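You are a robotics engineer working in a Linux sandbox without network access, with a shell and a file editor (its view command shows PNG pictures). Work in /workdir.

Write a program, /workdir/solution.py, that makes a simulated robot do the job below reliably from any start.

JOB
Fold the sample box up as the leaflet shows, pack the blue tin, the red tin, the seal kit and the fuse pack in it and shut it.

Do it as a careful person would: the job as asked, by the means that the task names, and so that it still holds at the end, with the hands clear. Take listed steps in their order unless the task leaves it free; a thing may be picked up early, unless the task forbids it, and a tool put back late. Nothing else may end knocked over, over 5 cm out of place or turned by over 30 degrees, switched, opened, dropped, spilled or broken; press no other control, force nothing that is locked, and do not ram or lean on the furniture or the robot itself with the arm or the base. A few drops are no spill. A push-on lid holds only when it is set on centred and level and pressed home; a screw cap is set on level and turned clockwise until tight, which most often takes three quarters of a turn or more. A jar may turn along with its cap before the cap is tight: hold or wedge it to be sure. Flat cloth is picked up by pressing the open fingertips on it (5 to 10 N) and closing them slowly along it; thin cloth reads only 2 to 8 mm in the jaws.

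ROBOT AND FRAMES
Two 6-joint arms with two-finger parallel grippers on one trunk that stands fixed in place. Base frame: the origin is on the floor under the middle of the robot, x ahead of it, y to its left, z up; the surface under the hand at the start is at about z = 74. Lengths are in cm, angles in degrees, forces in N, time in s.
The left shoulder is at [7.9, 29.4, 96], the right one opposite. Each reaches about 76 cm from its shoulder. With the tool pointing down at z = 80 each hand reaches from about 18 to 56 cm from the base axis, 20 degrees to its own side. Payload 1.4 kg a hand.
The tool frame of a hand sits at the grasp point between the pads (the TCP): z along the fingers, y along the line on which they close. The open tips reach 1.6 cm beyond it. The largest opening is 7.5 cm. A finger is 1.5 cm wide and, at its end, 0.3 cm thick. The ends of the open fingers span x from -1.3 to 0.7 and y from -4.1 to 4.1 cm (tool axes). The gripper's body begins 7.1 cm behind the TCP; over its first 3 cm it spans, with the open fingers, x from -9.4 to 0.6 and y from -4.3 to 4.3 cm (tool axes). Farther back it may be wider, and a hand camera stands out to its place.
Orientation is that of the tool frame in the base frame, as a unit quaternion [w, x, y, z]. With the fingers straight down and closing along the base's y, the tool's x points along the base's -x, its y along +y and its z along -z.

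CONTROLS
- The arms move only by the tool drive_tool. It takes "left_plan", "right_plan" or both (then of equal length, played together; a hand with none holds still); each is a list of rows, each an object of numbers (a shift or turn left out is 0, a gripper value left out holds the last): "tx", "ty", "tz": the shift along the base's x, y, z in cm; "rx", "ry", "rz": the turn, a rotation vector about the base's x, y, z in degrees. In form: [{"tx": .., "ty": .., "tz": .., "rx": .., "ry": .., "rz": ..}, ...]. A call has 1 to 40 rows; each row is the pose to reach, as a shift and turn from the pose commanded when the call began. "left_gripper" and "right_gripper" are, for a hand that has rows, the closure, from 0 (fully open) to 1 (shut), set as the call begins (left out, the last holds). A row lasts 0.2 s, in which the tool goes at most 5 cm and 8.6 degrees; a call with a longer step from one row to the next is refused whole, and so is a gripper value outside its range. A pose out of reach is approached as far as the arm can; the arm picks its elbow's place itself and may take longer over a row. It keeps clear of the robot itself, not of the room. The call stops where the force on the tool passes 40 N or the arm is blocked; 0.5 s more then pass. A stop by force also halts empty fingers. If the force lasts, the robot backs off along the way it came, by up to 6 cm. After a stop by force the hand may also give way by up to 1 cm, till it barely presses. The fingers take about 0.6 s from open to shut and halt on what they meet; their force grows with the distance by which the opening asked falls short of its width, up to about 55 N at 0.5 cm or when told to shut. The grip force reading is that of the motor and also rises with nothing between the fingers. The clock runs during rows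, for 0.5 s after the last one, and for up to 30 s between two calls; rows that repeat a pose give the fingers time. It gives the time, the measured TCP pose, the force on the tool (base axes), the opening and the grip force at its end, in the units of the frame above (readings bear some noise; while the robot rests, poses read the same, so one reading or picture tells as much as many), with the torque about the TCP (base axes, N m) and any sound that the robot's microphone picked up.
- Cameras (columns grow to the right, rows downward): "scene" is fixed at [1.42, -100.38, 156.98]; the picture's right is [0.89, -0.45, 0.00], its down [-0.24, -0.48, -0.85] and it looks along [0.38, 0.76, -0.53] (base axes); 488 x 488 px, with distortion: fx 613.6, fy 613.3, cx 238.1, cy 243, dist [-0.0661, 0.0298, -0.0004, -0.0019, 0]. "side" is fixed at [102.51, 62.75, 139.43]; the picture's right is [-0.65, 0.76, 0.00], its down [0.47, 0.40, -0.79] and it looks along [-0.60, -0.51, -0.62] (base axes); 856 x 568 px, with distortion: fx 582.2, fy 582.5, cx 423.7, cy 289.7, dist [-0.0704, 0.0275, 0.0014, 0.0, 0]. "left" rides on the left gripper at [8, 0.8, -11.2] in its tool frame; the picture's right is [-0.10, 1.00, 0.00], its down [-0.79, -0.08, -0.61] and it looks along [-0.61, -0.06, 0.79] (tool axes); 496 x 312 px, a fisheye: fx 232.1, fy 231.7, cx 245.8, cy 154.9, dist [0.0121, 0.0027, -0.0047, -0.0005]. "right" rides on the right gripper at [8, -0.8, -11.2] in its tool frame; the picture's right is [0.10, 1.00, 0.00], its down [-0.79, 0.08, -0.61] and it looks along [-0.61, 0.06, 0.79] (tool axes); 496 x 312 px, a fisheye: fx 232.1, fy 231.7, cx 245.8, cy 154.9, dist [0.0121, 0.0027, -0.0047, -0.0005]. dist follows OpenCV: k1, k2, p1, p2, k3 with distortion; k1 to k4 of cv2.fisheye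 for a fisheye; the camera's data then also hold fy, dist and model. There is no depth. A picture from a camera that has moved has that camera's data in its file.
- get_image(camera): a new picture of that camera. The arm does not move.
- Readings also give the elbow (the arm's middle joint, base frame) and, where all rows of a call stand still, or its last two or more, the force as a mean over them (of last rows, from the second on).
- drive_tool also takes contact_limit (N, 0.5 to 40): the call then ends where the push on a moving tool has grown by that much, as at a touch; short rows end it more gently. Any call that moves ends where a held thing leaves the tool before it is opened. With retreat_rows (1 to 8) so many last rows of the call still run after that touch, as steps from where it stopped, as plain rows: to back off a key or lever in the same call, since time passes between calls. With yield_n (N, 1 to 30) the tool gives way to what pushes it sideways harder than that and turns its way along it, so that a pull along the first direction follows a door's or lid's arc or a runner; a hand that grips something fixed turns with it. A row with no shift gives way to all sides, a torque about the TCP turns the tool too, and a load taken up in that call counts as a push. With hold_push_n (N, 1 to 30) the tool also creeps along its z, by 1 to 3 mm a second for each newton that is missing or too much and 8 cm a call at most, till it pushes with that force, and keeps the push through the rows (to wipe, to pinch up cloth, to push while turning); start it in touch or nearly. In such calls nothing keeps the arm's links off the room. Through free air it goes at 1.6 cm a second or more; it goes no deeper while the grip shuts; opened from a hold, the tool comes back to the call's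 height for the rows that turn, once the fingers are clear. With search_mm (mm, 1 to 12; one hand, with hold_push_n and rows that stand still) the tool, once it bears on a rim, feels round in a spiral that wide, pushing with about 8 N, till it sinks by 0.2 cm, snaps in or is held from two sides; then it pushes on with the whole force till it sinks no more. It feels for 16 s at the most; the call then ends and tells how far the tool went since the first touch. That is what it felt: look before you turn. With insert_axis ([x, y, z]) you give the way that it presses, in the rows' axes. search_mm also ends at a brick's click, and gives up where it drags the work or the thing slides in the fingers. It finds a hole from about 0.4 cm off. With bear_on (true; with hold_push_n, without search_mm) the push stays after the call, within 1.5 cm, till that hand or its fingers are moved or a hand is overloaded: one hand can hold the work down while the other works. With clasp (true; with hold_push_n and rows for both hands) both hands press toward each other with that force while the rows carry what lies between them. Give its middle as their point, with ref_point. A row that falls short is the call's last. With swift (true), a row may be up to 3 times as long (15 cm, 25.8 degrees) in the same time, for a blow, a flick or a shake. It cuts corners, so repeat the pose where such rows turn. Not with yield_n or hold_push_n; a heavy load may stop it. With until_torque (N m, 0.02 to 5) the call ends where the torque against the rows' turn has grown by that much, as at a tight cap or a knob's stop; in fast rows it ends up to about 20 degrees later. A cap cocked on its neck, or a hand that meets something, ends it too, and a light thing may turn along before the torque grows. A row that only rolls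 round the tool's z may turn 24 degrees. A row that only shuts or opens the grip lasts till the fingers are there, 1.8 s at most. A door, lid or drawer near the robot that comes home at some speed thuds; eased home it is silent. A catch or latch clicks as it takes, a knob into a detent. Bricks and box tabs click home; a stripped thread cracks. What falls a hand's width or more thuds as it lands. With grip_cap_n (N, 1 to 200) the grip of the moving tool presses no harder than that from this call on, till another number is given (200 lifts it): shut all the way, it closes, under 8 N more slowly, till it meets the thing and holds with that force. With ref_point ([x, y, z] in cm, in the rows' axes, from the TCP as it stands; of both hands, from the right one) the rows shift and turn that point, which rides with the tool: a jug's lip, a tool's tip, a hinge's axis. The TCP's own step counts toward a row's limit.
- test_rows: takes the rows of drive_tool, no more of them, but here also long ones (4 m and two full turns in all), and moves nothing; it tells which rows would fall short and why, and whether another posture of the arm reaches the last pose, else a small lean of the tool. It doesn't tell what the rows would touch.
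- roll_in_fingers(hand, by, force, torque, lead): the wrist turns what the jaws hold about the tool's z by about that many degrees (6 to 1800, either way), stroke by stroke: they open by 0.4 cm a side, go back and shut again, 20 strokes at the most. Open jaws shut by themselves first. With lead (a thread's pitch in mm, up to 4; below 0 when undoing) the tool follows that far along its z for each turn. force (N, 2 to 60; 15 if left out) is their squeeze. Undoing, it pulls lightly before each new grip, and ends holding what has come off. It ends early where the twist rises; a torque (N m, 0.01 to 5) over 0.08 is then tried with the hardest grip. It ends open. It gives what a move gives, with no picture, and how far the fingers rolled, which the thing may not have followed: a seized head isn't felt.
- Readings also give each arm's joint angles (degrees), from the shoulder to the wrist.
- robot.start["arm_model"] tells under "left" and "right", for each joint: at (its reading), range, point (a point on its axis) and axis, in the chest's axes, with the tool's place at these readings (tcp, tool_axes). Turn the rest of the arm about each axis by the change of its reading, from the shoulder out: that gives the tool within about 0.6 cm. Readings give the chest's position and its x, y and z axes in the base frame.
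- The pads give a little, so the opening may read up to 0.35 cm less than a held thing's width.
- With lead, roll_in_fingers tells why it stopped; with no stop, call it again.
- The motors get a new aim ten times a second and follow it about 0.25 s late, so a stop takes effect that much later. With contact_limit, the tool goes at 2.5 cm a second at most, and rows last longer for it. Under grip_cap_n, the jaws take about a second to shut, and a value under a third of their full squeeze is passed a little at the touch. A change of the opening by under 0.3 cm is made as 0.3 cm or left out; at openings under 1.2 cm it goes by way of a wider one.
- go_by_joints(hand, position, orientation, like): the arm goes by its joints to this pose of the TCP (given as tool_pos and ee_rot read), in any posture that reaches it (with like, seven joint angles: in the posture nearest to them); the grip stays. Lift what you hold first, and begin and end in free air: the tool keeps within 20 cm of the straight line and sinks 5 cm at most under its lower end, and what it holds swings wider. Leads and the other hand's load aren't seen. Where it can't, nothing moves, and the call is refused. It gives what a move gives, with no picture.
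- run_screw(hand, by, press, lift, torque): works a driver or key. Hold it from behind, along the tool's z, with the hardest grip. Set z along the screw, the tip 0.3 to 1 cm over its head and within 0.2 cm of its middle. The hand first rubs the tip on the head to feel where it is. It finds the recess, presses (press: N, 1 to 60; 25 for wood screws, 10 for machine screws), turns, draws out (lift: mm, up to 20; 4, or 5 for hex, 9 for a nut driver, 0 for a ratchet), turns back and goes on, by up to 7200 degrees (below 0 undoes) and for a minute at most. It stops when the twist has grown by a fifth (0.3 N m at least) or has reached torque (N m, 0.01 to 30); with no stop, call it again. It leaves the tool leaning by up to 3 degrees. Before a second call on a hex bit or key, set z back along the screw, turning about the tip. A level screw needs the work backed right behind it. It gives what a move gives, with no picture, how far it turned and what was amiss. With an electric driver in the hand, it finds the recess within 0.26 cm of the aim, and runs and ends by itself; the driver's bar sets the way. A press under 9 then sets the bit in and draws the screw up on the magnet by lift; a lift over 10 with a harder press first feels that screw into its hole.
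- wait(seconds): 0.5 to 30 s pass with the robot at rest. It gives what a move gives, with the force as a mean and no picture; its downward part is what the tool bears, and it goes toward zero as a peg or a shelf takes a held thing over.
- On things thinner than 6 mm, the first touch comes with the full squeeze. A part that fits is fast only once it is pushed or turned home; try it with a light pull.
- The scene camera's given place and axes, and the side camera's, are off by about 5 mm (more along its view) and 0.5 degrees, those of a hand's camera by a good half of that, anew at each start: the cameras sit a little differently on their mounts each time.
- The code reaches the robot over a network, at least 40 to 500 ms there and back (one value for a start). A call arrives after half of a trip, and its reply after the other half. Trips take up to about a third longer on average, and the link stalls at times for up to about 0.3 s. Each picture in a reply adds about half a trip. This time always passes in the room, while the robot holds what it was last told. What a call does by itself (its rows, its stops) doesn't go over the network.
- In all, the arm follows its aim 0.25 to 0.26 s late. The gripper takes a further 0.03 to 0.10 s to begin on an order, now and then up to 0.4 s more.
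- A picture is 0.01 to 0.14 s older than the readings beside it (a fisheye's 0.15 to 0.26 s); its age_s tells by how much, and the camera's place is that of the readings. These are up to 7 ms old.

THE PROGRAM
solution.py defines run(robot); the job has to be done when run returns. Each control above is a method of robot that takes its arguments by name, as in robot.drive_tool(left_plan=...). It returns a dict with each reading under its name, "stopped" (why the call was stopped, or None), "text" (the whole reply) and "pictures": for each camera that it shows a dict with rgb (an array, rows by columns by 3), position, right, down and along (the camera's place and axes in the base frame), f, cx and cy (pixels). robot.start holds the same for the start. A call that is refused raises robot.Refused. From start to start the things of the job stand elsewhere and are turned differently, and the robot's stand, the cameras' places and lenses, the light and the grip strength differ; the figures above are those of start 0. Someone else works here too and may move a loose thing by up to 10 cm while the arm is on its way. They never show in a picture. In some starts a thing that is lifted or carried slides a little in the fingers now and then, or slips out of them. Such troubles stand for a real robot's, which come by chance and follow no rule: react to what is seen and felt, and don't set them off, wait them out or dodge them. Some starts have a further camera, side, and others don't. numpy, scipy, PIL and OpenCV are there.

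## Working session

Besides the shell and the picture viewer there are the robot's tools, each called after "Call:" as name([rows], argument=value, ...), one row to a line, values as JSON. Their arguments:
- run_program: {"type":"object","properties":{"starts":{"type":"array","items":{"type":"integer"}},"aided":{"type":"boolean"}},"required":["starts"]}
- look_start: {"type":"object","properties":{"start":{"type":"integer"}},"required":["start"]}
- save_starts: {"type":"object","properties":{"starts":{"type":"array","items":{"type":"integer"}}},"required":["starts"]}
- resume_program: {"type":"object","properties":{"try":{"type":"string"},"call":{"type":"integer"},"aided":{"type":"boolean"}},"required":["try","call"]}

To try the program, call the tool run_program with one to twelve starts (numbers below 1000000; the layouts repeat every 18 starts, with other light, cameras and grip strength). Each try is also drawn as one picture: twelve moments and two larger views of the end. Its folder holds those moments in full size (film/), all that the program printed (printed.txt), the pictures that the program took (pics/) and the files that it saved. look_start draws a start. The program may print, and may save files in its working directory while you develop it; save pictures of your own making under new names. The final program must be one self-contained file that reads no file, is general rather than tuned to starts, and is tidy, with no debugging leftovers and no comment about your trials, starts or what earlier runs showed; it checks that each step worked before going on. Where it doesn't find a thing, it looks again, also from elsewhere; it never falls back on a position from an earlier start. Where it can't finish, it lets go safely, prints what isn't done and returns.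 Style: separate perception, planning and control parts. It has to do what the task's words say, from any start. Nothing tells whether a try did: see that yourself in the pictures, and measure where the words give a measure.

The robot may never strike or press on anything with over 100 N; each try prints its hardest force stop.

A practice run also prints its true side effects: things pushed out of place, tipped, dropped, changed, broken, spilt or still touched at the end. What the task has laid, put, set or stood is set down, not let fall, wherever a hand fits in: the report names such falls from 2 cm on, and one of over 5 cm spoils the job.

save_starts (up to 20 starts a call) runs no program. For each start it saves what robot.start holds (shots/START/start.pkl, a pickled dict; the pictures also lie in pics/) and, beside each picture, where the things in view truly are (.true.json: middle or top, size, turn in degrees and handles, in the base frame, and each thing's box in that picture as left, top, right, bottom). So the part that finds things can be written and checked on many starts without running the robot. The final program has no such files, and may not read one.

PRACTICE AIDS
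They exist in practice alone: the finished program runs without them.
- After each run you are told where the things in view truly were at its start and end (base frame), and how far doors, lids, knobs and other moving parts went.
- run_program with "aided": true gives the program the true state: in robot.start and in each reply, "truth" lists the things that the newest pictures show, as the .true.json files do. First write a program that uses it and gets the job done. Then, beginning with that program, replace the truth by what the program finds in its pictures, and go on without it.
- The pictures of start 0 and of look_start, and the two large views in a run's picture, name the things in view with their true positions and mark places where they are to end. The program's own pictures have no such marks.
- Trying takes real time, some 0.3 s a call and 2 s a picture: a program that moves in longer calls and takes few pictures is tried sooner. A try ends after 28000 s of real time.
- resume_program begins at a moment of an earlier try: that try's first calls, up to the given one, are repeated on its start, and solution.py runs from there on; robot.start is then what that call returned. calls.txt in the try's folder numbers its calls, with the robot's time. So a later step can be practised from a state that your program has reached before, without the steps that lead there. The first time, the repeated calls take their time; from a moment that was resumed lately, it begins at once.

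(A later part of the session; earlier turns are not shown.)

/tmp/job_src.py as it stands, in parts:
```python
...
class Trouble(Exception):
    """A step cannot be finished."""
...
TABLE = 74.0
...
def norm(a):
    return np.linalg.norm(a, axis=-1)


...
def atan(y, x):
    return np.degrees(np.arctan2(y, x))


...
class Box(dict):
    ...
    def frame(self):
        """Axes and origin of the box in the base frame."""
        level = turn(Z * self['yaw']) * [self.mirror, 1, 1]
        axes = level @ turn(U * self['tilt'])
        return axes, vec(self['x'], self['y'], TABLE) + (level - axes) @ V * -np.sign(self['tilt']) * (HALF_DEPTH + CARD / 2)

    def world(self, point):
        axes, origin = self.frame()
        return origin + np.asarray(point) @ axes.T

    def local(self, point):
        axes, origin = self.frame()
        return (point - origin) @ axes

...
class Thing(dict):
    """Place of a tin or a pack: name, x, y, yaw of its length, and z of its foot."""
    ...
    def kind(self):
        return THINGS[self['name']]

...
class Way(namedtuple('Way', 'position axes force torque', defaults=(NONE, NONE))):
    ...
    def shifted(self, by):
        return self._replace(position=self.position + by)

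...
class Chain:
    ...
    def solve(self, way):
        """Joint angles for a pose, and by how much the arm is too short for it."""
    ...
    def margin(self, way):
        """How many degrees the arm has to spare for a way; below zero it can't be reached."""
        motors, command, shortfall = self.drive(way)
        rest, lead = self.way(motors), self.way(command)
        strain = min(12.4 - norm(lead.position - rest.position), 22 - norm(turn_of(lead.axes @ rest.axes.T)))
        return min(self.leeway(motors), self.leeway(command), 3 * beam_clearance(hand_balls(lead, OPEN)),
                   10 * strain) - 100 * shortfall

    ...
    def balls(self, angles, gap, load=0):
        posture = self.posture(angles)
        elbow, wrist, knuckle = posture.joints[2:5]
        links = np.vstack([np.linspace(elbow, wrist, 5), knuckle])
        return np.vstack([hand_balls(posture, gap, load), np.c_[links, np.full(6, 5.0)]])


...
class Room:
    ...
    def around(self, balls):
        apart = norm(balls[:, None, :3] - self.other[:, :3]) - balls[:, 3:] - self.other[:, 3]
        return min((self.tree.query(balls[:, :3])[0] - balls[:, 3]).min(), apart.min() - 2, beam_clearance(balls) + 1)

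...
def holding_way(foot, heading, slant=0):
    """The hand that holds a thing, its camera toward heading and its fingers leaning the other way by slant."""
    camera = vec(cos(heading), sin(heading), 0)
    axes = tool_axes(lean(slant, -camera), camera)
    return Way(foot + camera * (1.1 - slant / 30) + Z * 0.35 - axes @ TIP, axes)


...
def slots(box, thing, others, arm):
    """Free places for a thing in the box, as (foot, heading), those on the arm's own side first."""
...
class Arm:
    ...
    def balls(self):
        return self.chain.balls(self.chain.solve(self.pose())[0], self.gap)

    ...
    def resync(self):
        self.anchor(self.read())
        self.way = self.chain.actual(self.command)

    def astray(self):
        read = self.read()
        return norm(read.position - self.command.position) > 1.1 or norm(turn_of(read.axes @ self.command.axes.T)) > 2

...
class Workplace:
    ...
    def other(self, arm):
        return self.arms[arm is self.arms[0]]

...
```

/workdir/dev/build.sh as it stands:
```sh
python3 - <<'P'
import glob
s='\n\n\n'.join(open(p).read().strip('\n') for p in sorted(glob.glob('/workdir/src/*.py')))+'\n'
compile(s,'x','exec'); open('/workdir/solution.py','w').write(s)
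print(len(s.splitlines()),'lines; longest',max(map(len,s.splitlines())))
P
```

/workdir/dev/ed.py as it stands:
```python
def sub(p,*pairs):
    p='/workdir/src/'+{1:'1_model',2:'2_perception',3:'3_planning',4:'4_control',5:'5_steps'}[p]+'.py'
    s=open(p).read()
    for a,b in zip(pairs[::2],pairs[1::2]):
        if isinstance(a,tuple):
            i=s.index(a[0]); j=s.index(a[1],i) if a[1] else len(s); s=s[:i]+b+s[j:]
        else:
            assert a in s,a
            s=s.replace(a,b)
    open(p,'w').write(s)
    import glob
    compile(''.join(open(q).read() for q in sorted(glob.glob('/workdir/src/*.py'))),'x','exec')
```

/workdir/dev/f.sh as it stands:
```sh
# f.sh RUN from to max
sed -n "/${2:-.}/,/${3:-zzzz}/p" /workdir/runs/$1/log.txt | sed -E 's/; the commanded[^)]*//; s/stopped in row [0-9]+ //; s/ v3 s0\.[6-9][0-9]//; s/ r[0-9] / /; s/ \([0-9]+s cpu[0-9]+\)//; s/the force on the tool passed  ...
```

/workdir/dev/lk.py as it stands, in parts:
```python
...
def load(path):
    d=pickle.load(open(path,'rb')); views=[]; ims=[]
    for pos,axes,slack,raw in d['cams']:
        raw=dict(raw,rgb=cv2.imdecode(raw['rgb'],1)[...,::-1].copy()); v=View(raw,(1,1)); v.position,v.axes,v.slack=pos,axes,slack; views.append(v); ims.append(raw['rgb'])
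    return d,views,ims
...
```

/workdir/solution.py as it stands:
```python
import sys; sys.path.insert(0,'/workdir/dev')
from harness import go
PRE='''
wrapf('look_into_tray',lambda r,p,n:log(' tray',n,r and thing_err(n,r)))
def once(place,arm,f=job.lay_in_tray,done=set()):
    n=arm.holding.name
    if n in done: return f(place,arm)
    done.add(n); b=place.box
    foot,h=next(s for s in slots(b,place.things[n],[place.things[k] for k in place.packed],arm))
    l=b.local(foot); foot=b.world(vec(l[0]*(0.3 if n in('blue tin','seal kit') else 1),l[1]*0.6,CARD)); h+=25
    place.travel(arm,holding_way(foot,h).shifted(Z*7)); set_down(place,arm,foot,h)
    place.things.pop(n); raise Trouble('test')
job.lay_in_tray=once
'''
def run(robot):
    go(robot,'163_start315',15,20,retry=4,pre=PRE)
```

```bash
cd /workdir && sh dev/f.sh 164_start315 . zzz 24 210; sed -n 552,562p runs/163_start315/calls.txt
```

```text
 pick blue tin None
 close True blue tin [59.2 -18.7] e[-0.6 1.1] 0
 pick blue tin ('right', 225, 28, 5.41)
 set blue tin [50 -20] e[-0.3 0.8] 0
 close True blue tin [50.6 -19.8] e[-0.9 0.6] 0
 pick blue tin ('right', 91, 0, 5.41)
PRINT 584 pack the blue tin: test (37.1,-5.0,3) f89 t90 i89 back 29 lid 7 flap 56 fs 89 ffe 90 fbe 83 fw 90 ns 89 nfe 90 nbe 84 nw 88
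 right r [3.1 -3.8 7.3] d[0 -0.2 -0.4] F[-4 -2 3] g6.60 x 37
 TEST left hand would fall short: row 1, 2, 3, 4, 5, 6, 7, 8, 9, 10, 11, 12, 13, 14, 15, 16 (row 1: joint 4 at its end (1 is at the shoulder); short by 1.2 cm and 1.0 degrees; another posture of the arm rea
 TEST left hand would fall short: row 1, 2, 3, 4, 5, 6, 7, 8, 9, 10, 11, 12, 13, 14, 15, 16 (row 1: joint 4 at its end (1 is at the shoulder); short by 1.2 cm and 1.0 degrees; another posture of the arm rea
 TEST left hand would fall short: row 1, 2, 3, 4, 5, 6, 7, 8, 9, 10, 11, 12, 13, 14, 15, 16, 17 (row 1: joint 4 at its end (1 is at the shoulder); short by 1.2 cm and 1.0 degrees; another posture of the arm
 TEST left hand would fall short: row 1, 2, 3, 4, 5, 6, 7, 8, 9, 10, 11, 12, 13, 14, 15, 16 (row 1: joint 4 at its end (1 is at the shoulder); short by 1.2 cm and 1.0 degrees; another posture of the arm rea
 TEST left hand would fall short: row 1, 2, 3, 4, 5, 6, 7, 8, 9, 10, 11, 12, 13, 14, 15 (row 1: joint 4 at its end (1 is at the shoulder); short by 1.2 cm and 1.0 degrees; another posture of the arm reaches
 TEST left hand would fall short: row 1, 2, 3, 4, 5, 6, 7, 8, 9, 10, 11, 12, 13, 14, 15, 16, 17 (row 1: joint 4 at its end (1 is at the shoulder); short by 1.2 cm and 1.0 degrees; another posture of the arm
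 TEST left hand would fall short: row 1, 2, 3, 4, 5, 6, 7, 8, 9, 10, 11, 12, 13, 14, 15, 16, 17, 18, 19 (row 1: joint 4 at its end (1 is at the shoulder); short by 1.2 cm and 1.0 degrees; another posture of
 TEST left hand would fall short: row 1, 2, 3, 4, 5, 6, 7, 8, 9, 10, 11, 12, 13, 14, 15, 16, 17, 18, 19 (row 1: joint 4 at its end (1 is at the shoulder); short by 1.2 cm and 1.0 degrees; another posture of
PRINT 592 the left hand is not clear yet: the left hand finds no free way (37.1,-5.0,3) f89 t90 i89 back 29 lid 7 flap 56 fs 89 ffe 90 fbe 83 fw 90 ns 89 nfe 90 nbe 84 nw 88
 right r [3.1 -3.8 7.3] d[0 -0.2 -0.4] F[-4 -2 3] g6.60 x 37
 look 596 v1 s0.82 e(-0.9,0.9,1) at(37.1,-5.0,3)
 TEST left hand would fall short: row 1, 2, 3, 4, 5, 6, 7, 8, 9, 10, 11, 12, 13, 14, 15, 16, 17, 18, 19 (row 1: joint 4 at its end (1 is at the shoulder); short by 1.1 cm and 1.0 degrees; no clear posture r
 TEST left hand would fall short: row 1, 2, 3, 4, 5, 6, 7, 8, 9, 10, 11, 12, 13, 14, 15, 16, 17, 18, 19, 20, 21 (row 1: joint 4 at its end (1 is at the shoulder); short by 1.5 cm and 1.0 degrees; no clear p
 TEST left hand would fall short: row 1, 2, 3, 4, 5, 6, 7, 8, 9, 10, 11, 12, 13, 14, 15, 16, 17, 18, 19, 20, 21, 22, 23 (row 1: joint 4 at its end (1 is at the shoulder); short by 1.1 cm and 1.0 degrees; no
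 TEST left hand would fall short: row 1, 2, 3, 4, 5, 6, 7, 8, 9, 10, 11, 12, 13, 14, 15, 16, 17, 18, 19, 20, 21, 22, 23, 24, 25 (row 1: joint 4 at its end (1 is at the shoulder); short by 1.4 cm and 1.0 deg
 TEST left hand would fall short: row 1, 2, 3, 4, 5, 6, 7, 8, 9, 10, 11, 12, 13, 14, 15, 16, 17, 18, 19, 20, 21, 22 (row 1: joint 4 at its end (1 is at the shoulder); short by 1.4 cm and 1.0 degrees; no cle
552 876.7 s drive_tool
553 877.8 s drive_tool
554 879.0 s drive_tool
555 879.3 s test_rows
556 883.6 s drive_tool
557 883.9 s test_rows
558 887.6 s drive_tool
559 888.3 s test_rows
560 893.0 s drive_tool
561 895.6 s drive_tool
562 895.8 s get_image
```

```bash
cd /workdir && cat > /tmp/e.py <<'EOF'
import sys; sys.path.insert(0,'/workdir/dev')
from ed import sub
sub(4, '''                return
        raise Trouble(f'the {arm.hand} hand finds no free way')''', '''                return
        if arm.astray():
            arm.resync()
        raise Trouble(f'the {arm.hand} hand finds no free way')''')
EOF
python /tmp/e.py
```

```text
(no output)
```

Call:
resume_program(try="163_start315", call=558, aided=true)

```text
start 315: the program ran to its end; ended at 1255 s after 200 calls; force stops 0; side effects: none; picture: runs/165_start315/film.png
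truly, at the start (base frame, cm): sample box middle [32.8, 6.7, 74.1], turned -6.0 degrees; blue tin middle [58.6, -17.6, 74.9], turned 67.0 degrees; sample box inside top [32.8, 6.9, 74.3], turned -6.0 degrees; red tin middle [27.9, -31.3, 74.9], turned -172.0 degrees; seal kit middle [48.5, 44.2, 74.9], turned -37.0 degrees; fuse pack middle [27.2, 48.5, 74.9], turned -38.0 degrees; sample box lid middle [35.3, 29.3, 74.1], turned to 0.0 degrees (shut 90.0, open 0.0); sample box front wall middle [31.5, -4.8, 74.1], turned to -0.0 degrees (shut 90.0, open 0.0); sample box wall top middle [31.2, -7.6, 74.1], turned to -0.0 degrees (shut 90.0, open 0.0); sample box back wall middle [34.1, 18.3, 74.1], turned to -0.0 degrees (shut 90.0, open 0.0); sample box left front ear middle [19.4, -3.6, 74.1], turned to -0.0 degrees (shut 90.0, open 0.0); sample box inner wall middle [30.9, -10.3, 74.1], turned to 0.0 degrees (shut 90.0, open 0.0); sample box right lid wing middle [46.4, 28.4, 74.1], turned to 0.0 degrees (shut 90.0, open 0.0); sample box left lid wing middle [24.3, 30.9, 74.1], turned to 0.0 degrees (shut 90.0, open 0.0); sample box left side middle [20.7, 8.1, 74.1], turned to 0.0 degrees (shut 90.0, open 0.0); sample box right back ear middle [46.1, 16.9, 74.1], turned to 0.0 degrees (shut 90.0, open 0.0)
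truly, at the end (base frame, cm): sample box middle [36.7, -5.0, 74.1], turned 4.0 degrees; blue tin middle [41.5, -8.1, 75.2], turned -113.0 degrees; sample box inside top [36.7, -4.8, 74.3], turned 4.0 degrees; red tin middle [33.0, -8.8, 75.2], turned 88.0 degrees; seal kit middle [45.0, -21.2, 74.9], turned -88.0 degrees; fuse pack middle [27.2, 48.5, 74.9], turned -38.0 degrees; sample box lid flap middle [34.7, 22.4, 88.6], turned to 56.4 degrees (shut 90.0, open 0.0); sample box lid middle [35.2, 15.4, 81.6], turned to 6.4 degrees (shut 90.0, open 0.0); sample box left lid wing middle [26.0, 13.9, 83.3], turned to 87.8 degrees (shut 90.0, open 0.0); sample box wall top middle [37.4, -13.8, 79.1], turned to 90.2 degrees (shut 90.0, open 0.0); sample box left front ear middle [30.6, -14.3, 76.6], turned to 89.6 degrees (shut 90.0, open 0.0); sample box right lid wing middle [44.4, 15.3, 83.3], turned to 90.3 degrees (shut 90.0, open 0.0); sample box front wall middle [37.4, -14.2, 76.6], turned to 89.4 degrees (shut 90.0, open 0.0); sample box inner wall middle [37.3, -13.4, 76.6], turned to 89.0 degrees (shut 90.0, open 0.0); sample box left side middle [27.1, -5.7, 76.6], turned to 89.2 degrees (shut 90.0, open 0.0); sample box back wall middle [35.9, 6.3, 75.4], turned to 29.2 degrees (shut 90.0, open 0.0)
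truly, parts that move: sample box lid turns from 90 (shut) to 0 (open) degrees: 0 at the start, 0 to 6.6 on the way, 6.4 at the end; sample box front wall turns from 90 (shut) to 0 (open) degrees: -0 at the start, -0 to 89.4 on the way, 89.4 at the end; sample box wall top turns from 90 (shut) to 0 (open) degrees: -0 at the start, -0 to 90.2 on the way, 90.2 at the end; sample box back wall turns from 90 (shut) to 0 (open) degrees: -0 at the start, -0 to 29.2 on the way, 29.2 at the end; sample box left front ear turns from 90 (shut) to 0 (open) degrees: -0 at the start, -0 to 89.6 on the way, 89.6 at the end; sample box inner wall turns from 90 (shut) to 0 (open) degrees: 0 at the start, 0 to 89 on the way, 89 at the end; sample box right lid wing turns from 90 (shut) to 0 (open) degrees: 0 at the start, 0 to 90.4 on the way, 90.3 at the end; sample box left lid wing turns from 90 (shut) to 0 (open) degrees: 0 at the start, 0 to 87.8 on the way, 87.8 at the end
pack the blue tin: test
pack the blue tin: a move was cut short (stopped in row 3 (right hand): the held thing left the tool; the commanded pose is now the measured one)
pack the red tin: test
pack the seal kit: test
pack the seal kit: no place in the box is free for the seal kit
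pack the seal kit: no place in the box is free for the seal kit
pack the seal kit: no place in the box is free for the seal kit
FAIL pack the seal kit
```

```bash
cd /workdir && sh dev/f.sh 165_start315 . zzz 60 130 | grep -v "^ right r\|^ left l"
```

```text
 pick blue tin None
 close True blue tin [59.2 -18.6] e[-0.6 1 ] 0
 pick blue tin ('right', 225, 28, 5.43)
 set blue tin [50 -20] e[-0.4 0.8] 0
 close True blue tin [50.5 -19.8] e[-0.9 0.6] 0
 pick blue tin ('right', 91, 0, 5.41)
PRINT 584 pack the blue tin: test (37.1,-5.0,3) f89 t90 i89 back 29 lid 7 flap 56 fs 89 ffe 90 fbe 83 fw 90 ns 89 nfe 90 nbe 84 nw
 look 588 v1 s0.79 e(-0.9,0.8,0) at(37.1,-5.0,3)
 look 592 v1 s0.66 e(-1.4,0.7,0) at(37.1,-5.0,3)
 tray blue tin blue tin [40.4 -8.5] e[-1.5 0.9] 0
 close True blue tin [40.2 -7.7] e[-1.3 0.1] 0
 TEXT 603 976.1 ['(right hand): LEFT
 anchor 604 right 0.9s [0 -0 0] 
 anchor 605 left 1.0s [0 -0 0] 
PRINT 605 pack the blue tin:  ((right hand): LEFT) (37.2,-5.0,3) f89 t90 i89 back 29 lid 6 flap 56 fs 89 ffe 90 fbe 83 fw 90 ns 89
 look 609 v1 s0.80 e(-0.8,0.8,0) at(37.2,-5.0,3)
 look 613 v1 s0.66 e(-1.3,0.6,0) at(37.2,-5.0,3)
 tray blue tin blue tin [40.3 -8.6] e[-1.5 1 ] 0
 close True blue tin [40.1 -7.8] e[-1.3 0.2] 0
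 pick blue tin ('right', 300, 0, 5.38)
 set blue tin [42.9 -8.8] e[-1.1 0.6] 0
 close True blue tin [43.1 -8.6] e[-1.3 0.4] 0
== ck16 n636 t1032 pack the blue tin (37.2,-5.0,3) f89 t90 i89 back 29 lid 6 flap 56 fs 89 ffe 90 fbe 83 fw 90 ns 89 nfe 90 nbe 84
 close True red tin [31.7 -36 ] e[-0.6 0.8] 0
 pick red tin ('right', 67, 0, 5.43)
PRINT 650 pack the red tin: test (36.7,-5.0,4) f89 t90 i89 back 29 lid 6 flap 56 fs 89 ffe 90 fbe 83 fw 90 ns 89 nfe 90 nbe 84 nw 
 look 654 v1 s0.82 e(-0.9,0.8,0) at(36.7,-5.0,4)
 look 658 v1 s0.61 e(-1.3,0.7,0) at(36.7,-5.0,4)
 tray red tin red tin [34.2 -9 ] e[-1.3 1 ] 0
 close True red tin [34.2 -8.3] e[-1.3 0.3] 0
 pick red tin ('right', 240, 0, 5.41)
 set red tin [34.1 -9 ] e[-1.1 0.2] 0
 close True red tin [34.3 -8.9] e[-1.3 0.1] 0
== ck17 n681 t1118 pack the red tin (36.7,-5.0,4) f89 t90 i89 back 29 lid 6 flap 56 fs 89 ffe 90 fbe 83 fw 90 ns 89 nfe 90 nbe 84 
 close False seal kit [52.2 38.4] e[-1.3 0 ] 0
 close False seal kit [53.2 36.1] e[-1.5 0.4] 1
 close True seal kit [53.4 35.9] e[-1.7 0.6] 1
 pick seal kit ('left', 141, 0, 4.49)
PRINT 699 pack the seal kit: test (36.7,-5.0,4) f89 t90 i89 back 29 lid 6 flap 56 fs 89 ffe 90 fbe 83 fw 90 ns 89 nfe 90 nbe 84 nw
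 look 703 v1 s0.79 e(-0.8,0.8,0) at(36.7,-5.0,4)
 look 707 v1 s0.69 e(-1.4,0.7,0) at(36.7,-5.0,4)
 tray seal kit seal kit [39.7 -3 ] e[-1.7 0.8] 0
 close True seal kit [39.4 -2.5] e[-1.4 0.3] 0
 pick seal kit ('right', -60, 0, 4.49)
PRINT 718 pack the seal kit: no place in the box is free for the seal kit (36.7,-5.0,4) f89 t90 i89 back 29 lid 6 flap 56 fs 89 ff
 set seal kit [46 -22] e[-1 1] 1
 look 727 v1 s0.75 e(-0.8,0.9,0) at(36.7,-5.0,4)
 close True seal kit [45.9 -21.5] e[-0.9 0.5] 0
 pick seal kit ('right', 93, 0, 4.49)
PRINT 733 pack the seal kit: no place in the box is free for the seal kit (36.7,-5.0,4) f89 t90 i89 back 29 lid 6 flap 56 fs 89 ff
 set seal kit [46 -22] e[-1 0.7] 1
 close True seal kit [45.9 -21.8] e[-0.9 0.5] 2
 pick seal kit ('right', 91, 0, 4.49)
PRINT 747 pack the seal kit: no place in the box is free for the seal kit (36.7,-5.0,4) f89 t90 i89 back 29 lid 6 flap 56 fs 89 ff
```

```bash
cd /tmp && cat > /tmp/q.py <<'EOF'
import sys,os; sys.path.insert(0,'/workdir/dev'); os.chdir('/tmp')
from harness import *
for src in ('163_start315','163_start40'):
  place,n,truth=pickle.load(open(f'/workdir/runs/{src}/ck15.pkl','rb'))
  place.things={}
  box=place.box
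  for arm in place.arms:
    room=place.room(arm)
    for name in ('blue tin','seal kit'):
        t=Thing(name=name,x=0,y=0,z=TABLE,yaw=0)
        for foot,h in slots(box,t,[],arm):
            l=box.local(foot)
            out=[]
            for d in range(0,360,30):
                w=holding_way(foot,h+d); m=min(arm.chain.margin(w),arm.chain.margin(w.shifted(Z*7)))
                out.append('  -  ' if m<2 else '%5.1f'%room.around(arm.chain.balls(arm.chain.solve(w)[0],t.kind.width+1.2)))
            print(src[-3:],arm.hand[0],'F' if arm is place.front else 'B',name[:4],'%4.1f %4.1f'%tuple(l[:2]),''.join(out))
EOF
python /tmp/q.py
```

```text
315 r F blue  4.3 -3.4   0.8  0.8  -    -    -    -   -0.2 -0.4 -0.4  0.3 -0.4 -0.6
315 r F blue -4.3 -3.4   0.9 -0.5 -0.5  -    -    -    -   -0.6 -0.5  0.4  0.7  0.8
315 r F blue  4.3  5.0   -   -0.5 -0.3 -0.2 -0.0 -0.2 -0.1  0.4 -0.1  -    -    -  
315 r F blue -4.3  5.0   -    0.6  1.0  0.5 -0.1  0.4 -0.2 -0.2 -0.1  -    -    -  
315 r F seal  4.3 -2.6   0.7  0.5  -    -    -    -    0.6 -0.4 -0.0  0.3 -0.3 -0.1
315 r F seal -4.3 -2.6   0.8 -0.0 -0.3  -    -    -    -   -0.4 -0.0  1.0  0.8  0.5
315 r F seal  4.3  4.2   -   -0.2 -0.4  0.3 -0.2 -0.1 -0.0 -0.2  0.7  -    -    -  
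315 r F seal -4.3  4.2   -    0.8  0.8  0.9  0.7 -0.1 -0.1  0.0 -0.4  -    -    -  
315 l B blue  4.3  5.0   0.7 -0.5 -0.3 -0.4 -0.2 -0.4  -    -    -    -    0.8  0.6
315 l B blue -4.3  5.0   0.8  0.7  0.9  0.3 -0.1  0.3  -    -    -    -   -0.5 -0.5
315 l B blue  4.3 -3.4   -    -    -    -    -    -    -    -    -    -    -    -  
315 l B blue -4.3 -3.4   -    -    -    -   -0.3 -0.2  0.0  -   -0.4  0.6  0.8  0.8
315 l B seal  4.3  4.2   0.6 -0.0 -0.2  0.3 -0.2  0.0  -    -    -    -    0.7  0.7
315 l B seal -4.3  4.2   0.7  0.7  0.8  0.9  0.6 -0.1  -    -    -    -   -0.2  0.1
315 l B seal  4.3 -2.6   -    -    -    -    -    -    -    -    -    -    -   -0.3
315 l B seal -4.3 -2.6   -    -    -    -   -0.2 -0.3  0.7 -0.2  0.2  0.9  0.9  0.6
t40 r B blue  4.3  5.0   0.7  0.6  0.8  -    -    -    -   -0.4 -0.2 -0.4 -0.3 -0.5
t40 r B blue -4.3  5.0   0.8 -0.5 -0.5  -    -    -    -    0.3 -0.1  0.3  0.9  0.7
t40 r B blue  4.3 -3.4   -    -    -    -    -    -    -    -    -    -    -    -  
t40 r B blue -4.3 -3.4   -    0.8  0.8  0.6 -0.4 -0.5  0.0 -0.2 -0.3  -    -    -  
t40 r B seal  4.3  4.2   0.6  0.7  0.7  -    -    -    -    0.0 -0.2  0.3 -0.2 -0.0
t40 r B seal -4.3  4.2   0.7  0.1 -0.2  -    -    -    -   -0.1  0.6  0.9  0.8  0.7
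t40 r B seal  4.3 -2.6   -   -0.3  -    -    -    -    -    -    -    -    -    -  
t40 r B seal -4.3 -2.6   -    0.6  0.9  0.9  0.2 -0.2  0.7 -0.3 -0.2  -    -    -  
t40 l F blue  4.3 -3.4   0.8 -0.6 -0.4  0.3 -0.4 -0.4 -0.1  -    -    -    -    0.8
t40 l F blue -4.3 -3.4   0.9  0.8  0.7  0.4 -0.5 -0.6  -    -    -    -   -0.5 -0.5
t40 l F blue  4.3  5.0   -    -    -    -   -0.1  0.4 -0.1 -0.2 -0.0 -0.2 -0.4 -0.5
t40 l F blue -4.3  5.0   -    -    -    -   -0.1 -0.2 -0.1  0.4 -0.1  0.5  1.0  0.7
t40 l F seal  4.3 -2.6   0.7 -0.1 -0.3  0.3 -0.1 -0.4  0.6  -    -    -    -    0.5
t40 l F seal -4.3 -2.6   0.8  0.5  0.8  1.0 -0.0 -0.4  -    -    -    -   -0.3 -0.1
t40 l F seal  4.3  4.2   -    -    -    -    0.7 -0.2 -0.1 -0.1 -0.2  0.3 -0.4 -0.2
t40 l F seal -4.3  4.2   -    -    -    -   -0.4  0.0 -0.1 -0.1  0.7  0.9  0.8  0.8
```

```bash
cd /workdir && cat > /tmp/e.py <<'EOF'
import sys; sys.path.insert(0,'/workdir/dev')
from ed import sub
sub(3, '''    places = []
    for row in (arm.side * box.mirror, -arm.side * box.mirror):
        v = 7.7 - thing.kind.length / 2 if row > 0 else thing.kind.length / 2 - 6.1
        toward = box.frame()[0] @ V * row
        places += [(box.world(vec(u, v, CARD)), atan(toward[1], toward[0])) for u in (4.3, -4.3)]
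    return [place for place in places if all(norm(other.foot - place[0]) > 5 for other in others)]
''', '''    own = arm.side * box.mirror
    toward = box.frame()[0] @ V * own
    rows = (7.7 - thing.kind.length / 2, thing.kind.length / 2 - 6.1)[::own]
    feet = [box.world(vec(u, v, CARD)) for v in rows for u in (4.3, -4.3)]
    return [(foot, atan(toward[1], toward[0])) for foot in feet if all(norm(other.foot - foot) > 5 for other in others)]


def arm_for(thing, things, box, arms):
    """The arm on whose side a thing lies; for a thing in the tray, the arm with the fewest others on its side."""
    def lies_toward(other, arm):
        return arm.side * (other['y'] - box['y'] * other.in_tray) > 0

    def load(arm):
        return thing.in_tray * sum(lies_toward(other, arm) for other in things if other is not thing)

    return min(arms, key=lambda arm: (load(arm), not lies_toward(thing, arm)))
''')
sub(5, "    arm = max(place.arms, key=lambda arm: arm.side * thing['y'])\n", "    arm = arm_for(thing, place.things.values(), place.box, place.arms)\n")
EOF
python /tmp/e.py; sed -i "s/go(robot,'163_start315',15,20/go(robot,'165_start315',17,20/" solution.py; tail -2 solution.py
```

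```text
def run(robot):
    go(robot,'165_start315',17,20,retry=4,pre=PRE)
```

Call:
resume_program(try="165_start315", call=681, aided=true)

```text
start 315: the program ran to its end; ended at 1414 s after 152 calls; force stops 0; side effects: sb tin blue was dropped, not set down; blue tin was let fall 5 cm into its place; picture: runs/166_start315/film.png
truly, at the start (base frame, cm): sample box middle [32.8, 6.7, 74.1], turned -6.0 degrees; blue tin middle [58.6, -17.6, 74.9], turned 67.0 degrees; sample box inside top [32.8, 6.9, 74.3], turned -6.0 degrees; red tin middle [27.9, -31.3, 74.9], turned -172.0 degrees; seal kit middle [48.5, 44.2, 74.9], turned -37.0 degrees; fuse pack middle [27.2, 48.5, 74.9], turned -38.0 degrees; sample box lid middle [35.3, 29.3, 74.1], turned to 0.0 degrees (shut 90.0, open 0.0); sample box front wall middle [31.5, -4.8, 74.1], turned to -0.0 degrees (shut 90.0, open 0.0); sample box wall top middle [31.2, -7.6, 74.1], turned to -0.0 degrees (shut 90.0, open 0.0); sample box back wall middle [34.1, 18.3, 74.1], turned to -0.0 degrees (shut 90.0, open 0.0); sample box left front ear middle [19.4, -3.6, 74.1], turned to -0.0 degrees (shut 90.0, open 0.0); sample box inner wall middle [30.9, -10.3, 74.1], turned to 0.0 degrees (shut 90.0, open 0.0); sample box right lid wing middle [46.4, 28.4, 74.1], turned to 0.0 degrees (shut 90.0, open 0.0); sample box left lid wing middle [24.3, 30.9, 74.1], turned to 0.0 degrees (shut 90.0, open 0.0); sample box left side middle [20.7, 8.1, 74.1], turned to 0.0 degrees (shut 90.0, open 0.0); sample box right back ear middle [46.1, 16.9, 74.1], turned to 0.0 degrees (shut 90.0, open 0.0)
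truly, at the end (base frame, cm): sample box middle [36.8, -5.4, 74.1], turned 4.0 degrees; blue tin middle [41.6, -8.5, 75.2], turned -113.0 degrees; sample box inside top [36.8, -5.2, 74.3], turned 4.0 degrees; red tin middle [33.0, -9.2, 75.2], turned 85.0 degrees; seal kit middle [40.8, -0.7, 75.2], turned -86.0 degrees; fuse pack middle [32.3, -0.2, 75.2], turned -88.0 degrees; sample box wall top middle [37.4, -14.2, 79.1], turned to 90.1 degrees (shut 90.0, open 0.0); sample box front wall middle [37.4, -14.6, 76.6], turned to 89.4 degrees (shut 90.0, open 0.0); sample box inner wall middle [37.4, -13.8, 76.6], turned to 89.1 degrees (shut 90.0, open 0.0); sample box lid flap middle [37.3, -13.4, 76.4], turned to 85.1 degrees (shut 90.0, open 0.0); sample box left side middle [27.1, -6.0, 76.6], turned to 89.6 degrees (shut 90.0, open 0.0); sample box left lid wing middle [27.5, -5.6, 76.8], turned to 87.9 degrees (shut 90.0, open 0.0); sample box lid middle [36.7, -4.7, 78.7], turned to 94.6 degrees (shut 90.0, open 0.0); sample box back wall middle [36.2, 3.9, 76.6], turned to 87.5 degrees (shut 90.0, open 0.0); sample box right side middle [46.4, -4.7, 76.6], turned to 89.6 degrees (shut 90.0, open 0.0); sample box right lid wing middle [45.9, -4.3, 76.8], turned to 90.0 degrees (shut 90.0, open 0.0)
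truly, parts that move: sample box lid turns from 90 (shut) to 0 (open) degrees: 0 at the start, 0 to 94.7 on the way, 94.6 at the end; sample box front wall turns from 90 (shut) to 0 (open) degrees: -0 at the start, -0 to 89.4 on the way, 89.4 at the end; sample box wall top turns from 90 (shut) to 0 (open) degrees: -0 at the start, -0 to 90.2 on the way, 90.1 at the end; sample box back wall turns from 90 (shut) to 0 (open) degrees: -0 at the start, -0 to 90.5 on the way, 87.5 at the end; sample box left front ear turns from 90 (shut) to 0 (open) degrees: -0 at the start, -0 to 89.6 on the way, 89.6 at the end; sample box inner wall turns from 90 (shut) to 0 (open) degrees: 0 at the start, 0 to 89.1 on the way, 89.1 at the end; sample box right lid wing turns from 90 (shut) to 0 (open) degrees: 0 at the start, 0 to 90.4 on the way, 90 at the end; sample box left lid wing turns from 90 (shut) to 0 (open) degrees: 0 at the start, 0 to 87.9 on the way, 87.9 at the end
pack the seal kit: test
pack the fuse pack: test
```

```bash
cd /workdir && sh dev/build.sh && cp solution.py dev/final_167.py && python -m pyflakes solution.py 2>/dev/null | head
```

```text
2221 lines; longest 141
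```

Call:
run_program(starts=[324,325,326,327,328,329,330,331,332,333,334,335])

```text
start 324: the program ran to its end; ended at 1182 s after 713 calls; force stops 0; side effects: none; picture: runs/167_start324/film.png
truly, at the start (base frame, cm): sample box middle [46.0, 0.4, 74.1], turned 6.0 degrees; blue tin middle [54.4, -24.9, 74.9], turned -44.0 degrees; sample box inside top [46.0, 0.5, 74.3], turned 6.0 degrees; red tin middle [54.4, -38.9, 74.9], turned 2.0 degrees; seal kit middle [34.7, 40.5, 74.9], turned 44.0 degrees; fuse pack middle [63.2, 46.7, 74.9], turned -28.0 degrees; sample box left lid wing middle [32.7, 22.2, 74.1], turned to 0.0 degrees (shut 90.0, open 0.0); sample box left back ear middle [32.8, 10.7, 74.1], turned to 0.0 degrees (shut 90.0, open 0.0); sample box lid middle [43.8, 23.0, 74.1], turned to 0.0 degrees (shut 90.0, open 0.0); sample box back wall middle [44.9, 11.9, 74.1], turned to -0.0 degrees (shut 90.0, open 0.0); sample box lid flap middle [42.7, 33.6, 74.1], turned to 0.0 degrees (shut 90.0, open 0.0); sample box right lid wing middle [54.8, 24.4, 74.1], turned to 0.0 degrees (shut 90.0, open 0.0); sample box left side middle [34.0, -0.8, 74.1], turned to 0.0 degrees (shut 90.0, open 0.0); sample box right back ear middle [56.9, 13.1, 74.1], turned to 0.0 degrees (shut 90.0, open 0.0); sample box right side middle [58.1, 1.6, 74.1], turned to 0.0 degrees (shut 90.0, open 0.0); sample box left front ear middle [35.1, -12.5, 74.1], turned to -0.0 degrees (shut 90.0, open 0.0)
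truly, at the end (base frame, cm): sample box middle [38.5, -5.1, 74.1], turned 3.0 degrees; blue tin middle [43.0, -8.6, 75.2], turned 105.0 degrees; sample box inside top [38.5, -4.9, 74.3], turned 3.0 degrees; red tin middle [34.4, -8.9, 75.2], turned -161.0 degrees; seal kit middle [42.8, -0.8, 75.2], turned -87.0 degrees; fuse pack middle [34.1, -0.9, 75.2], turned -87.0 degrees; sample box wall top middle [38.9, -14.0, 79.1], turned to 88.3 degrees (shut 90.0, open 0.0); sample box front wall middle [38.9, -14.3, 76.6], turned to 89.4 degrees (shut 90.0, open 0.0); sample box inner wall middle [38.9, -13.6, 76.7], turned to 90.8 degrees (shut 90.0, open 0.0); sample box lid flap middle [38.9, -13.1, 76.4], turned to 85.1 degrees (shut 90.0, open 0.0); sample box left side middle [28.8, -5.6, 76.6], turned to 89.6 degrees (shut 90.0, open 0.0); sample box left lid wing middle [29.2, -5.1, 76.8], turned to 87.9 degrees (shut 90.0, open 0.0); sample box lid middle [38.4, -4.4, 78.7], turned to 94.6 degrees (shut 90.0, open 0.0); sample box back wall middle [38.0, 4.1, 76.6], turned to 87.5 degrees (shut 90.0, open 0.0); sample box left back ear middle [31.1, 3.4, 76.6], turned to 89.4 degrees (shut 90.0, open 0.0); sample box right back ear middle [44.9, 4.1, 76.6], turned to 89.4 degrees (shut 90.0, open 0.0)
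truly, parts that move: sample box left lid wing turns from 90 (shut) to 0 (open) degrees: 0 at the start, 0 to 152.8 on the way, 87.9 at the end; sample box left back ear turns from 90 (shut) to 0 (open) degrees: 0 at the start, -66.7 to 160.4 on the way, 89.4 at the end; sample box lid turns from 90 (shut) to 0 (open) degrees: 0 at the start, -1.2 to 94.7 on the way, 94.6 at the end; sample box back wall turns from 90 (shut) to 0 (open) degrees: -0 at the start, -3.1 to 90.5 on the way, 87.5 at the end; sample box lid flap turns from 90 (shut) to 0 (open) degrees: 0 at the start, -23.6 to 113 on the way, 85.1 at the end; sample box right lid wing turns from 90 (shut) to 0 (open) degrees: 0 at the start, -0.4 to 157.4 on the way, 90.1 at the end; sample box left side turns from 90 (shut) to 0 (open) degrees: 0 at the start, 0 to 157.2 on the way, 89.6 at the end; sample box right back ear turns from 90 (shut) to 0 (open) degrees: 0 at the start, -38.4 to 155.8 on the way, 89.4 at the end
The box is folded, packed and shut.

start 325: the program ran to its end; ended at 1125 s after 672 calls; force stops 0; side effects: none; picture: runs/167_start325/film.png
truly, at the start (base frame, cm): sample box middle [33.1, -12.1, 74.1], turned 4.0 degrees; blue tin middle [40.4, -39.5, 74.9], turned -31.0 degrees; sample box inside top [33.1, -11.9, 74.3], turned 4.0 degrees; red tin middle [28.9, -43.5, 74.9], turned 62.0 degrees; seal kit middle [54.9, 21.3, 74.9], turned 115.0 degrees; fuse pack middle [35.4, 30.8, 74.9], turned -142.0 degrees; sample box back wall middle [32.4, -0.4, 74.1], turned to -0.0 degrees (shut 90.0, open 0.0); sample box lid middle [31.7, 10.6, 74.1], turned to 0.0 degrees (shut 90.0, open 0.0); sample box left back ear middle [20.3, -1.3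, 74.1], turned to 0.0 degrees (shut 90.0, open 0.0); sample box left lid wing middle [20.6, 10.3, 74.1], turned to 0.0 degrees (shut 90.0, open 0.0); sample box wall top middle [34.0, -26.4, 74.1], turned to -0.0 degrees (shut 90.0, open 0.0); sample box front wall middle [33.8, -23.7, 74.1], turned to -0.0 degrees (shut 90.0, open 0.0); sample box inner wall middle [34.2, -29.2, 74.1], turned to 0.0 degrees (shut 90.0, open 0.0); sample box left front ear middle [21.8, -24.5, 74.1], turned to -0.0 degrees (shut 90.0, open 0.0); sample box right lid wing middle [42.7, 11.7, 74.1], turned to 0.0 degrees (shut 90.0, open 0.0); sample box right back ear middle [44.4, 0.3, 74.1], turned to 0.0 degrees (shut 90.0, open 0.0)
truly, at the end (base frame, cm): sample box middle [39.9, -5.3, 74.1], turned 3.0 degrees; blue tin middle [44.7, -8.9, 75.2], turned 175.0 degrees; sample box inside top [39.9, -5.1, 74.3], turned 3.0 degrees; red tin middle [36.2, -9.2, 75.2], turned -131.0 degrees; seal kit middle [44.4, -1.1, 75.2], turned 94.0 degrees; fuse pack middle [35.8, -0.9, 75.2], turned 93.0 degrees; sample box wall top middle [40.4, -14.1, 79.1], turned to 89.8 degrees (shut 90.0, open 0.0); sample box front wall middle [40.5, -14.4, 76.6], turned to 89.4 degrees (shut 90.0, open 0.0); sample box inner wall middle [40.4, -13.7, 76.6], turned to 89.4 degrees (shut 90.0, open 0.0); sample box lid flap middle [40.4, -13.3, 76.4], turned to 85.1 degrees (shut 90.0, open 0.0); sample box left side middle [30.3, -5.8, 76.6], turned to 89.6 degrees (shut 90.0, open 0.0); sample box left lid wing middle [30.7, -5.3, 76.8], turned to 87.9 degrees (shut 90.0, open 0.0); sample box lid middle [39.9, -4.6, 78.7], turned to 94.6 degrees (shut 90.0, open 0.0); sample box left back ear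 middle [32.5, 3.2, 76.6], turned to 89.4 degrees (shut 90.0, open 0.0); sample box back wall middle [39.4, 4.0, 76.6], turned to 87.6 degrees (shut 90.0, open 0.0); sample box right side middle [49.6, -4.7, 76.6], turned to 89.6 degrees (shut 90.0, open 0.0)
truly, parts that move: sample box back wall turns from 90 (shut) to 0 (open) degrees: -0 at the start, -2.3 to 90.5 on the way, 87.6 at the end; sample box lid turns from 90 (shut) to 0 (open) degrees: 0 at the start, -1.6 to 94.6 on the way, 94.6 at the end; sample box left back ear turns from 90 (shut) to 0 (open) degrees: 0 at the start, -42.2 to 160.5 on the way, 89.4 at the end; sample box left lid wing turns from 90 (shut) to 0 (open) degrees: 0 at the start, 0 to 151 on the way, 87.9 at the end; sample box wall top turns from 90 (shut) to 0 (open) degrees: -0 at the start, -0.1 to 98.5 on the way, 89.8 at the end; sample box front wall turns from 90 (shut) to 0 (open) degrees: -0 at the start, -2.8 to 90.6 on the way, 89.4 at the end; sample box inner wall turns from 90 (shut) to 0 (open) degrees: 0 at the start, 0 to 110.4 on the way, 89.4 at the end; sample box left front ear turns from 90 (shut) to 0 (open) degrees: -0 at the start, -42.2 to 160 on the way, 89.6 at the end
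The box is folded, packed and shut.

start 326: the program ran to its end; ended at 1192 s after 682 calls; force stops 0; side effects: none; picture: runs/167_start326/film.png
truly, at the start (base frame, cm): sample box middle [44.0, -8.6, 74.1], turned -5.0 degrees; blue tin middle [42.9, -35.8, 74.9], turned 127.0 degrees; sample box inside top [44.0, -8.4, 74.3], turned -5.0 degrees; red tin middle [52.6, -48.8, 74.9], turned -90.0 degrees; seal kit middle [70.3, 23.3, 74.9], turned 12.0 degrees; fuse pack middle [45.9, 37.9, 74.9], turned 54.0 degrees; sample box left front ear middle [31.0, -19.3, 74.1], turned to -0.0 degrees (shut 90.0, open 0.0); sample box left back ear middle [32.9, 4.0, 74.1], turned to 0.0 degrees (shut 90.0, open 0.0); sample box left lid wing middle [34.8, 15.3, 74.1], turned to 0.0 degrees (shut 90.0, open 0.0); sample box front wall middle [43.0, -20.2, 74.1], turned to -0.0 degrees (shut 90.0, open 0.0); sample box wall top middle [42.8, -22.9, 74.1], turned to -0.0 degrees (shut 90.0, open 0.0); sample box inner wall middle [42.6, -25.7, 74.1], turned to 0.0 degrees (shut 90.0, open 0.0); sample box left side middle [31.9, -7.6, 74.1], turned to 0.0 degrees (shut 90.0, open 0.0); sample box back wall middle [45.0, 3.0, 74.1], turned to -0.0 degrees (shut 90.0, open 0.0); sample box lid middle [45.9, 14.1, 74.1], turned to 0.0 degrees (shut 90.0, open 0.0); sample box right front ear middle [55.1, -21.3, 74.1], turned to -0.0 degrees (shut 90.0, open 0.0)
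truly, at the end (base frame, cm): sample box middle [38.6, -5.2, 74.1], turned 4.0 degrees; blue tin middle [43.1, -8.5, 75.2], turned -36.0 degrees; red tin middle [34.7, -9.0, 75.2], turned 123.0 degrees; seal kit middle [42.4, -1.1, 75.2], turned -86.0 degrees; sample box wall top middle [39.2, -14.0, 79.1], turned to 90.1 degrees (shut 90.0, open 0.0); sample box front wall middle [39.2, -14.4, 76.6], turned to 89.4 degrees (shut 90.0, open 0.0); sample box inner wall middle [39.2, -13.6, 76.6], turned to 89.1 degrees (shut 90.0, open 0.0); sample box lid flap middle [39.1, -13.2, 76.4], turned to 85.1 degrees (shut 90.0, open 0.0); sample box left side middle [28.9, -5.9, 76.6], turned to 89.6 degrees (shut 90.0, open 0.0); sample box left lid wing middle [29.3, -5.4, 76.8], turned to 87.9 degrees (shut 90.0, open 0.0); sample box lid middle [38.5, -4.5, 78.7], turned to 94.6 degrees (shut 90.0, open 0.0); sample box back wall middle [37.9, 4.1, 76.6], turned to 87.5 degrees (shut 90.0, open 0.0); sample box right back ear middle [44.8, 4.1, 76.6], turned to 89.4 degrees (shut 90.0, open 0.0); sample box right side middle [48.2, -4.5, 76.6], turned to 89.6 degrees (shut 90.0, open 0.0); sample box right lid wing middle [47.7, -4.1, 76.8], turned to 90.1 degrees (shut 90.0, open 0.0)
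truly, parts that move: sample box left front ear turns from 90 (shut) to 0 (open) degrees: -0 at the start, -42.9 to 160.7 on the way, 89.6 at the end; sample box left back ear turns from 90 (shut) to 0 (open) degrees: 0 at the start, -42.9 to 160.1 on the way, 89.4 at the end; sample box left lid wing turns from 90 (shut) to 0 (open) degrees: 0 at the start, 0 to 151.6 on the way, 87.9 at the end; sample box front wall turns from 90 (shut) to 0 (open) degrees: -0 at the start, -2.6 to 90.7 on the way, 89.4 at the end; sample box wall top turns from 90 (shut) to 0 (open) degrees: -0 at the start, -0.2 to 98.3 on the way, 90.1 at the end; sample box inner wall turns from 90 (shut) to 0 (open) degrees: 0 at the start, 0 to 110 on the way, 89.1 at the end; sample box left side turns from 90 (shut) to 0 (open) degrees: 0 at the start, 0 to 150.3 on the way, 89.6 at the end; sample box back wall turns from 90 (shut) to 0 (open) degrees: -0 at the start, -3.8 to 90.5 on the way, 87.5 at the end
pack the seal kit: there is no room for the seal kit
the left hand is not clear yet: there is no room for the seal kit
The box is folded, packed and shut.

start 327: the program ran to its end; ended at 1139 s after 709 calls; force stops 0; side effects: none; picture: runs/167_start327/film.png
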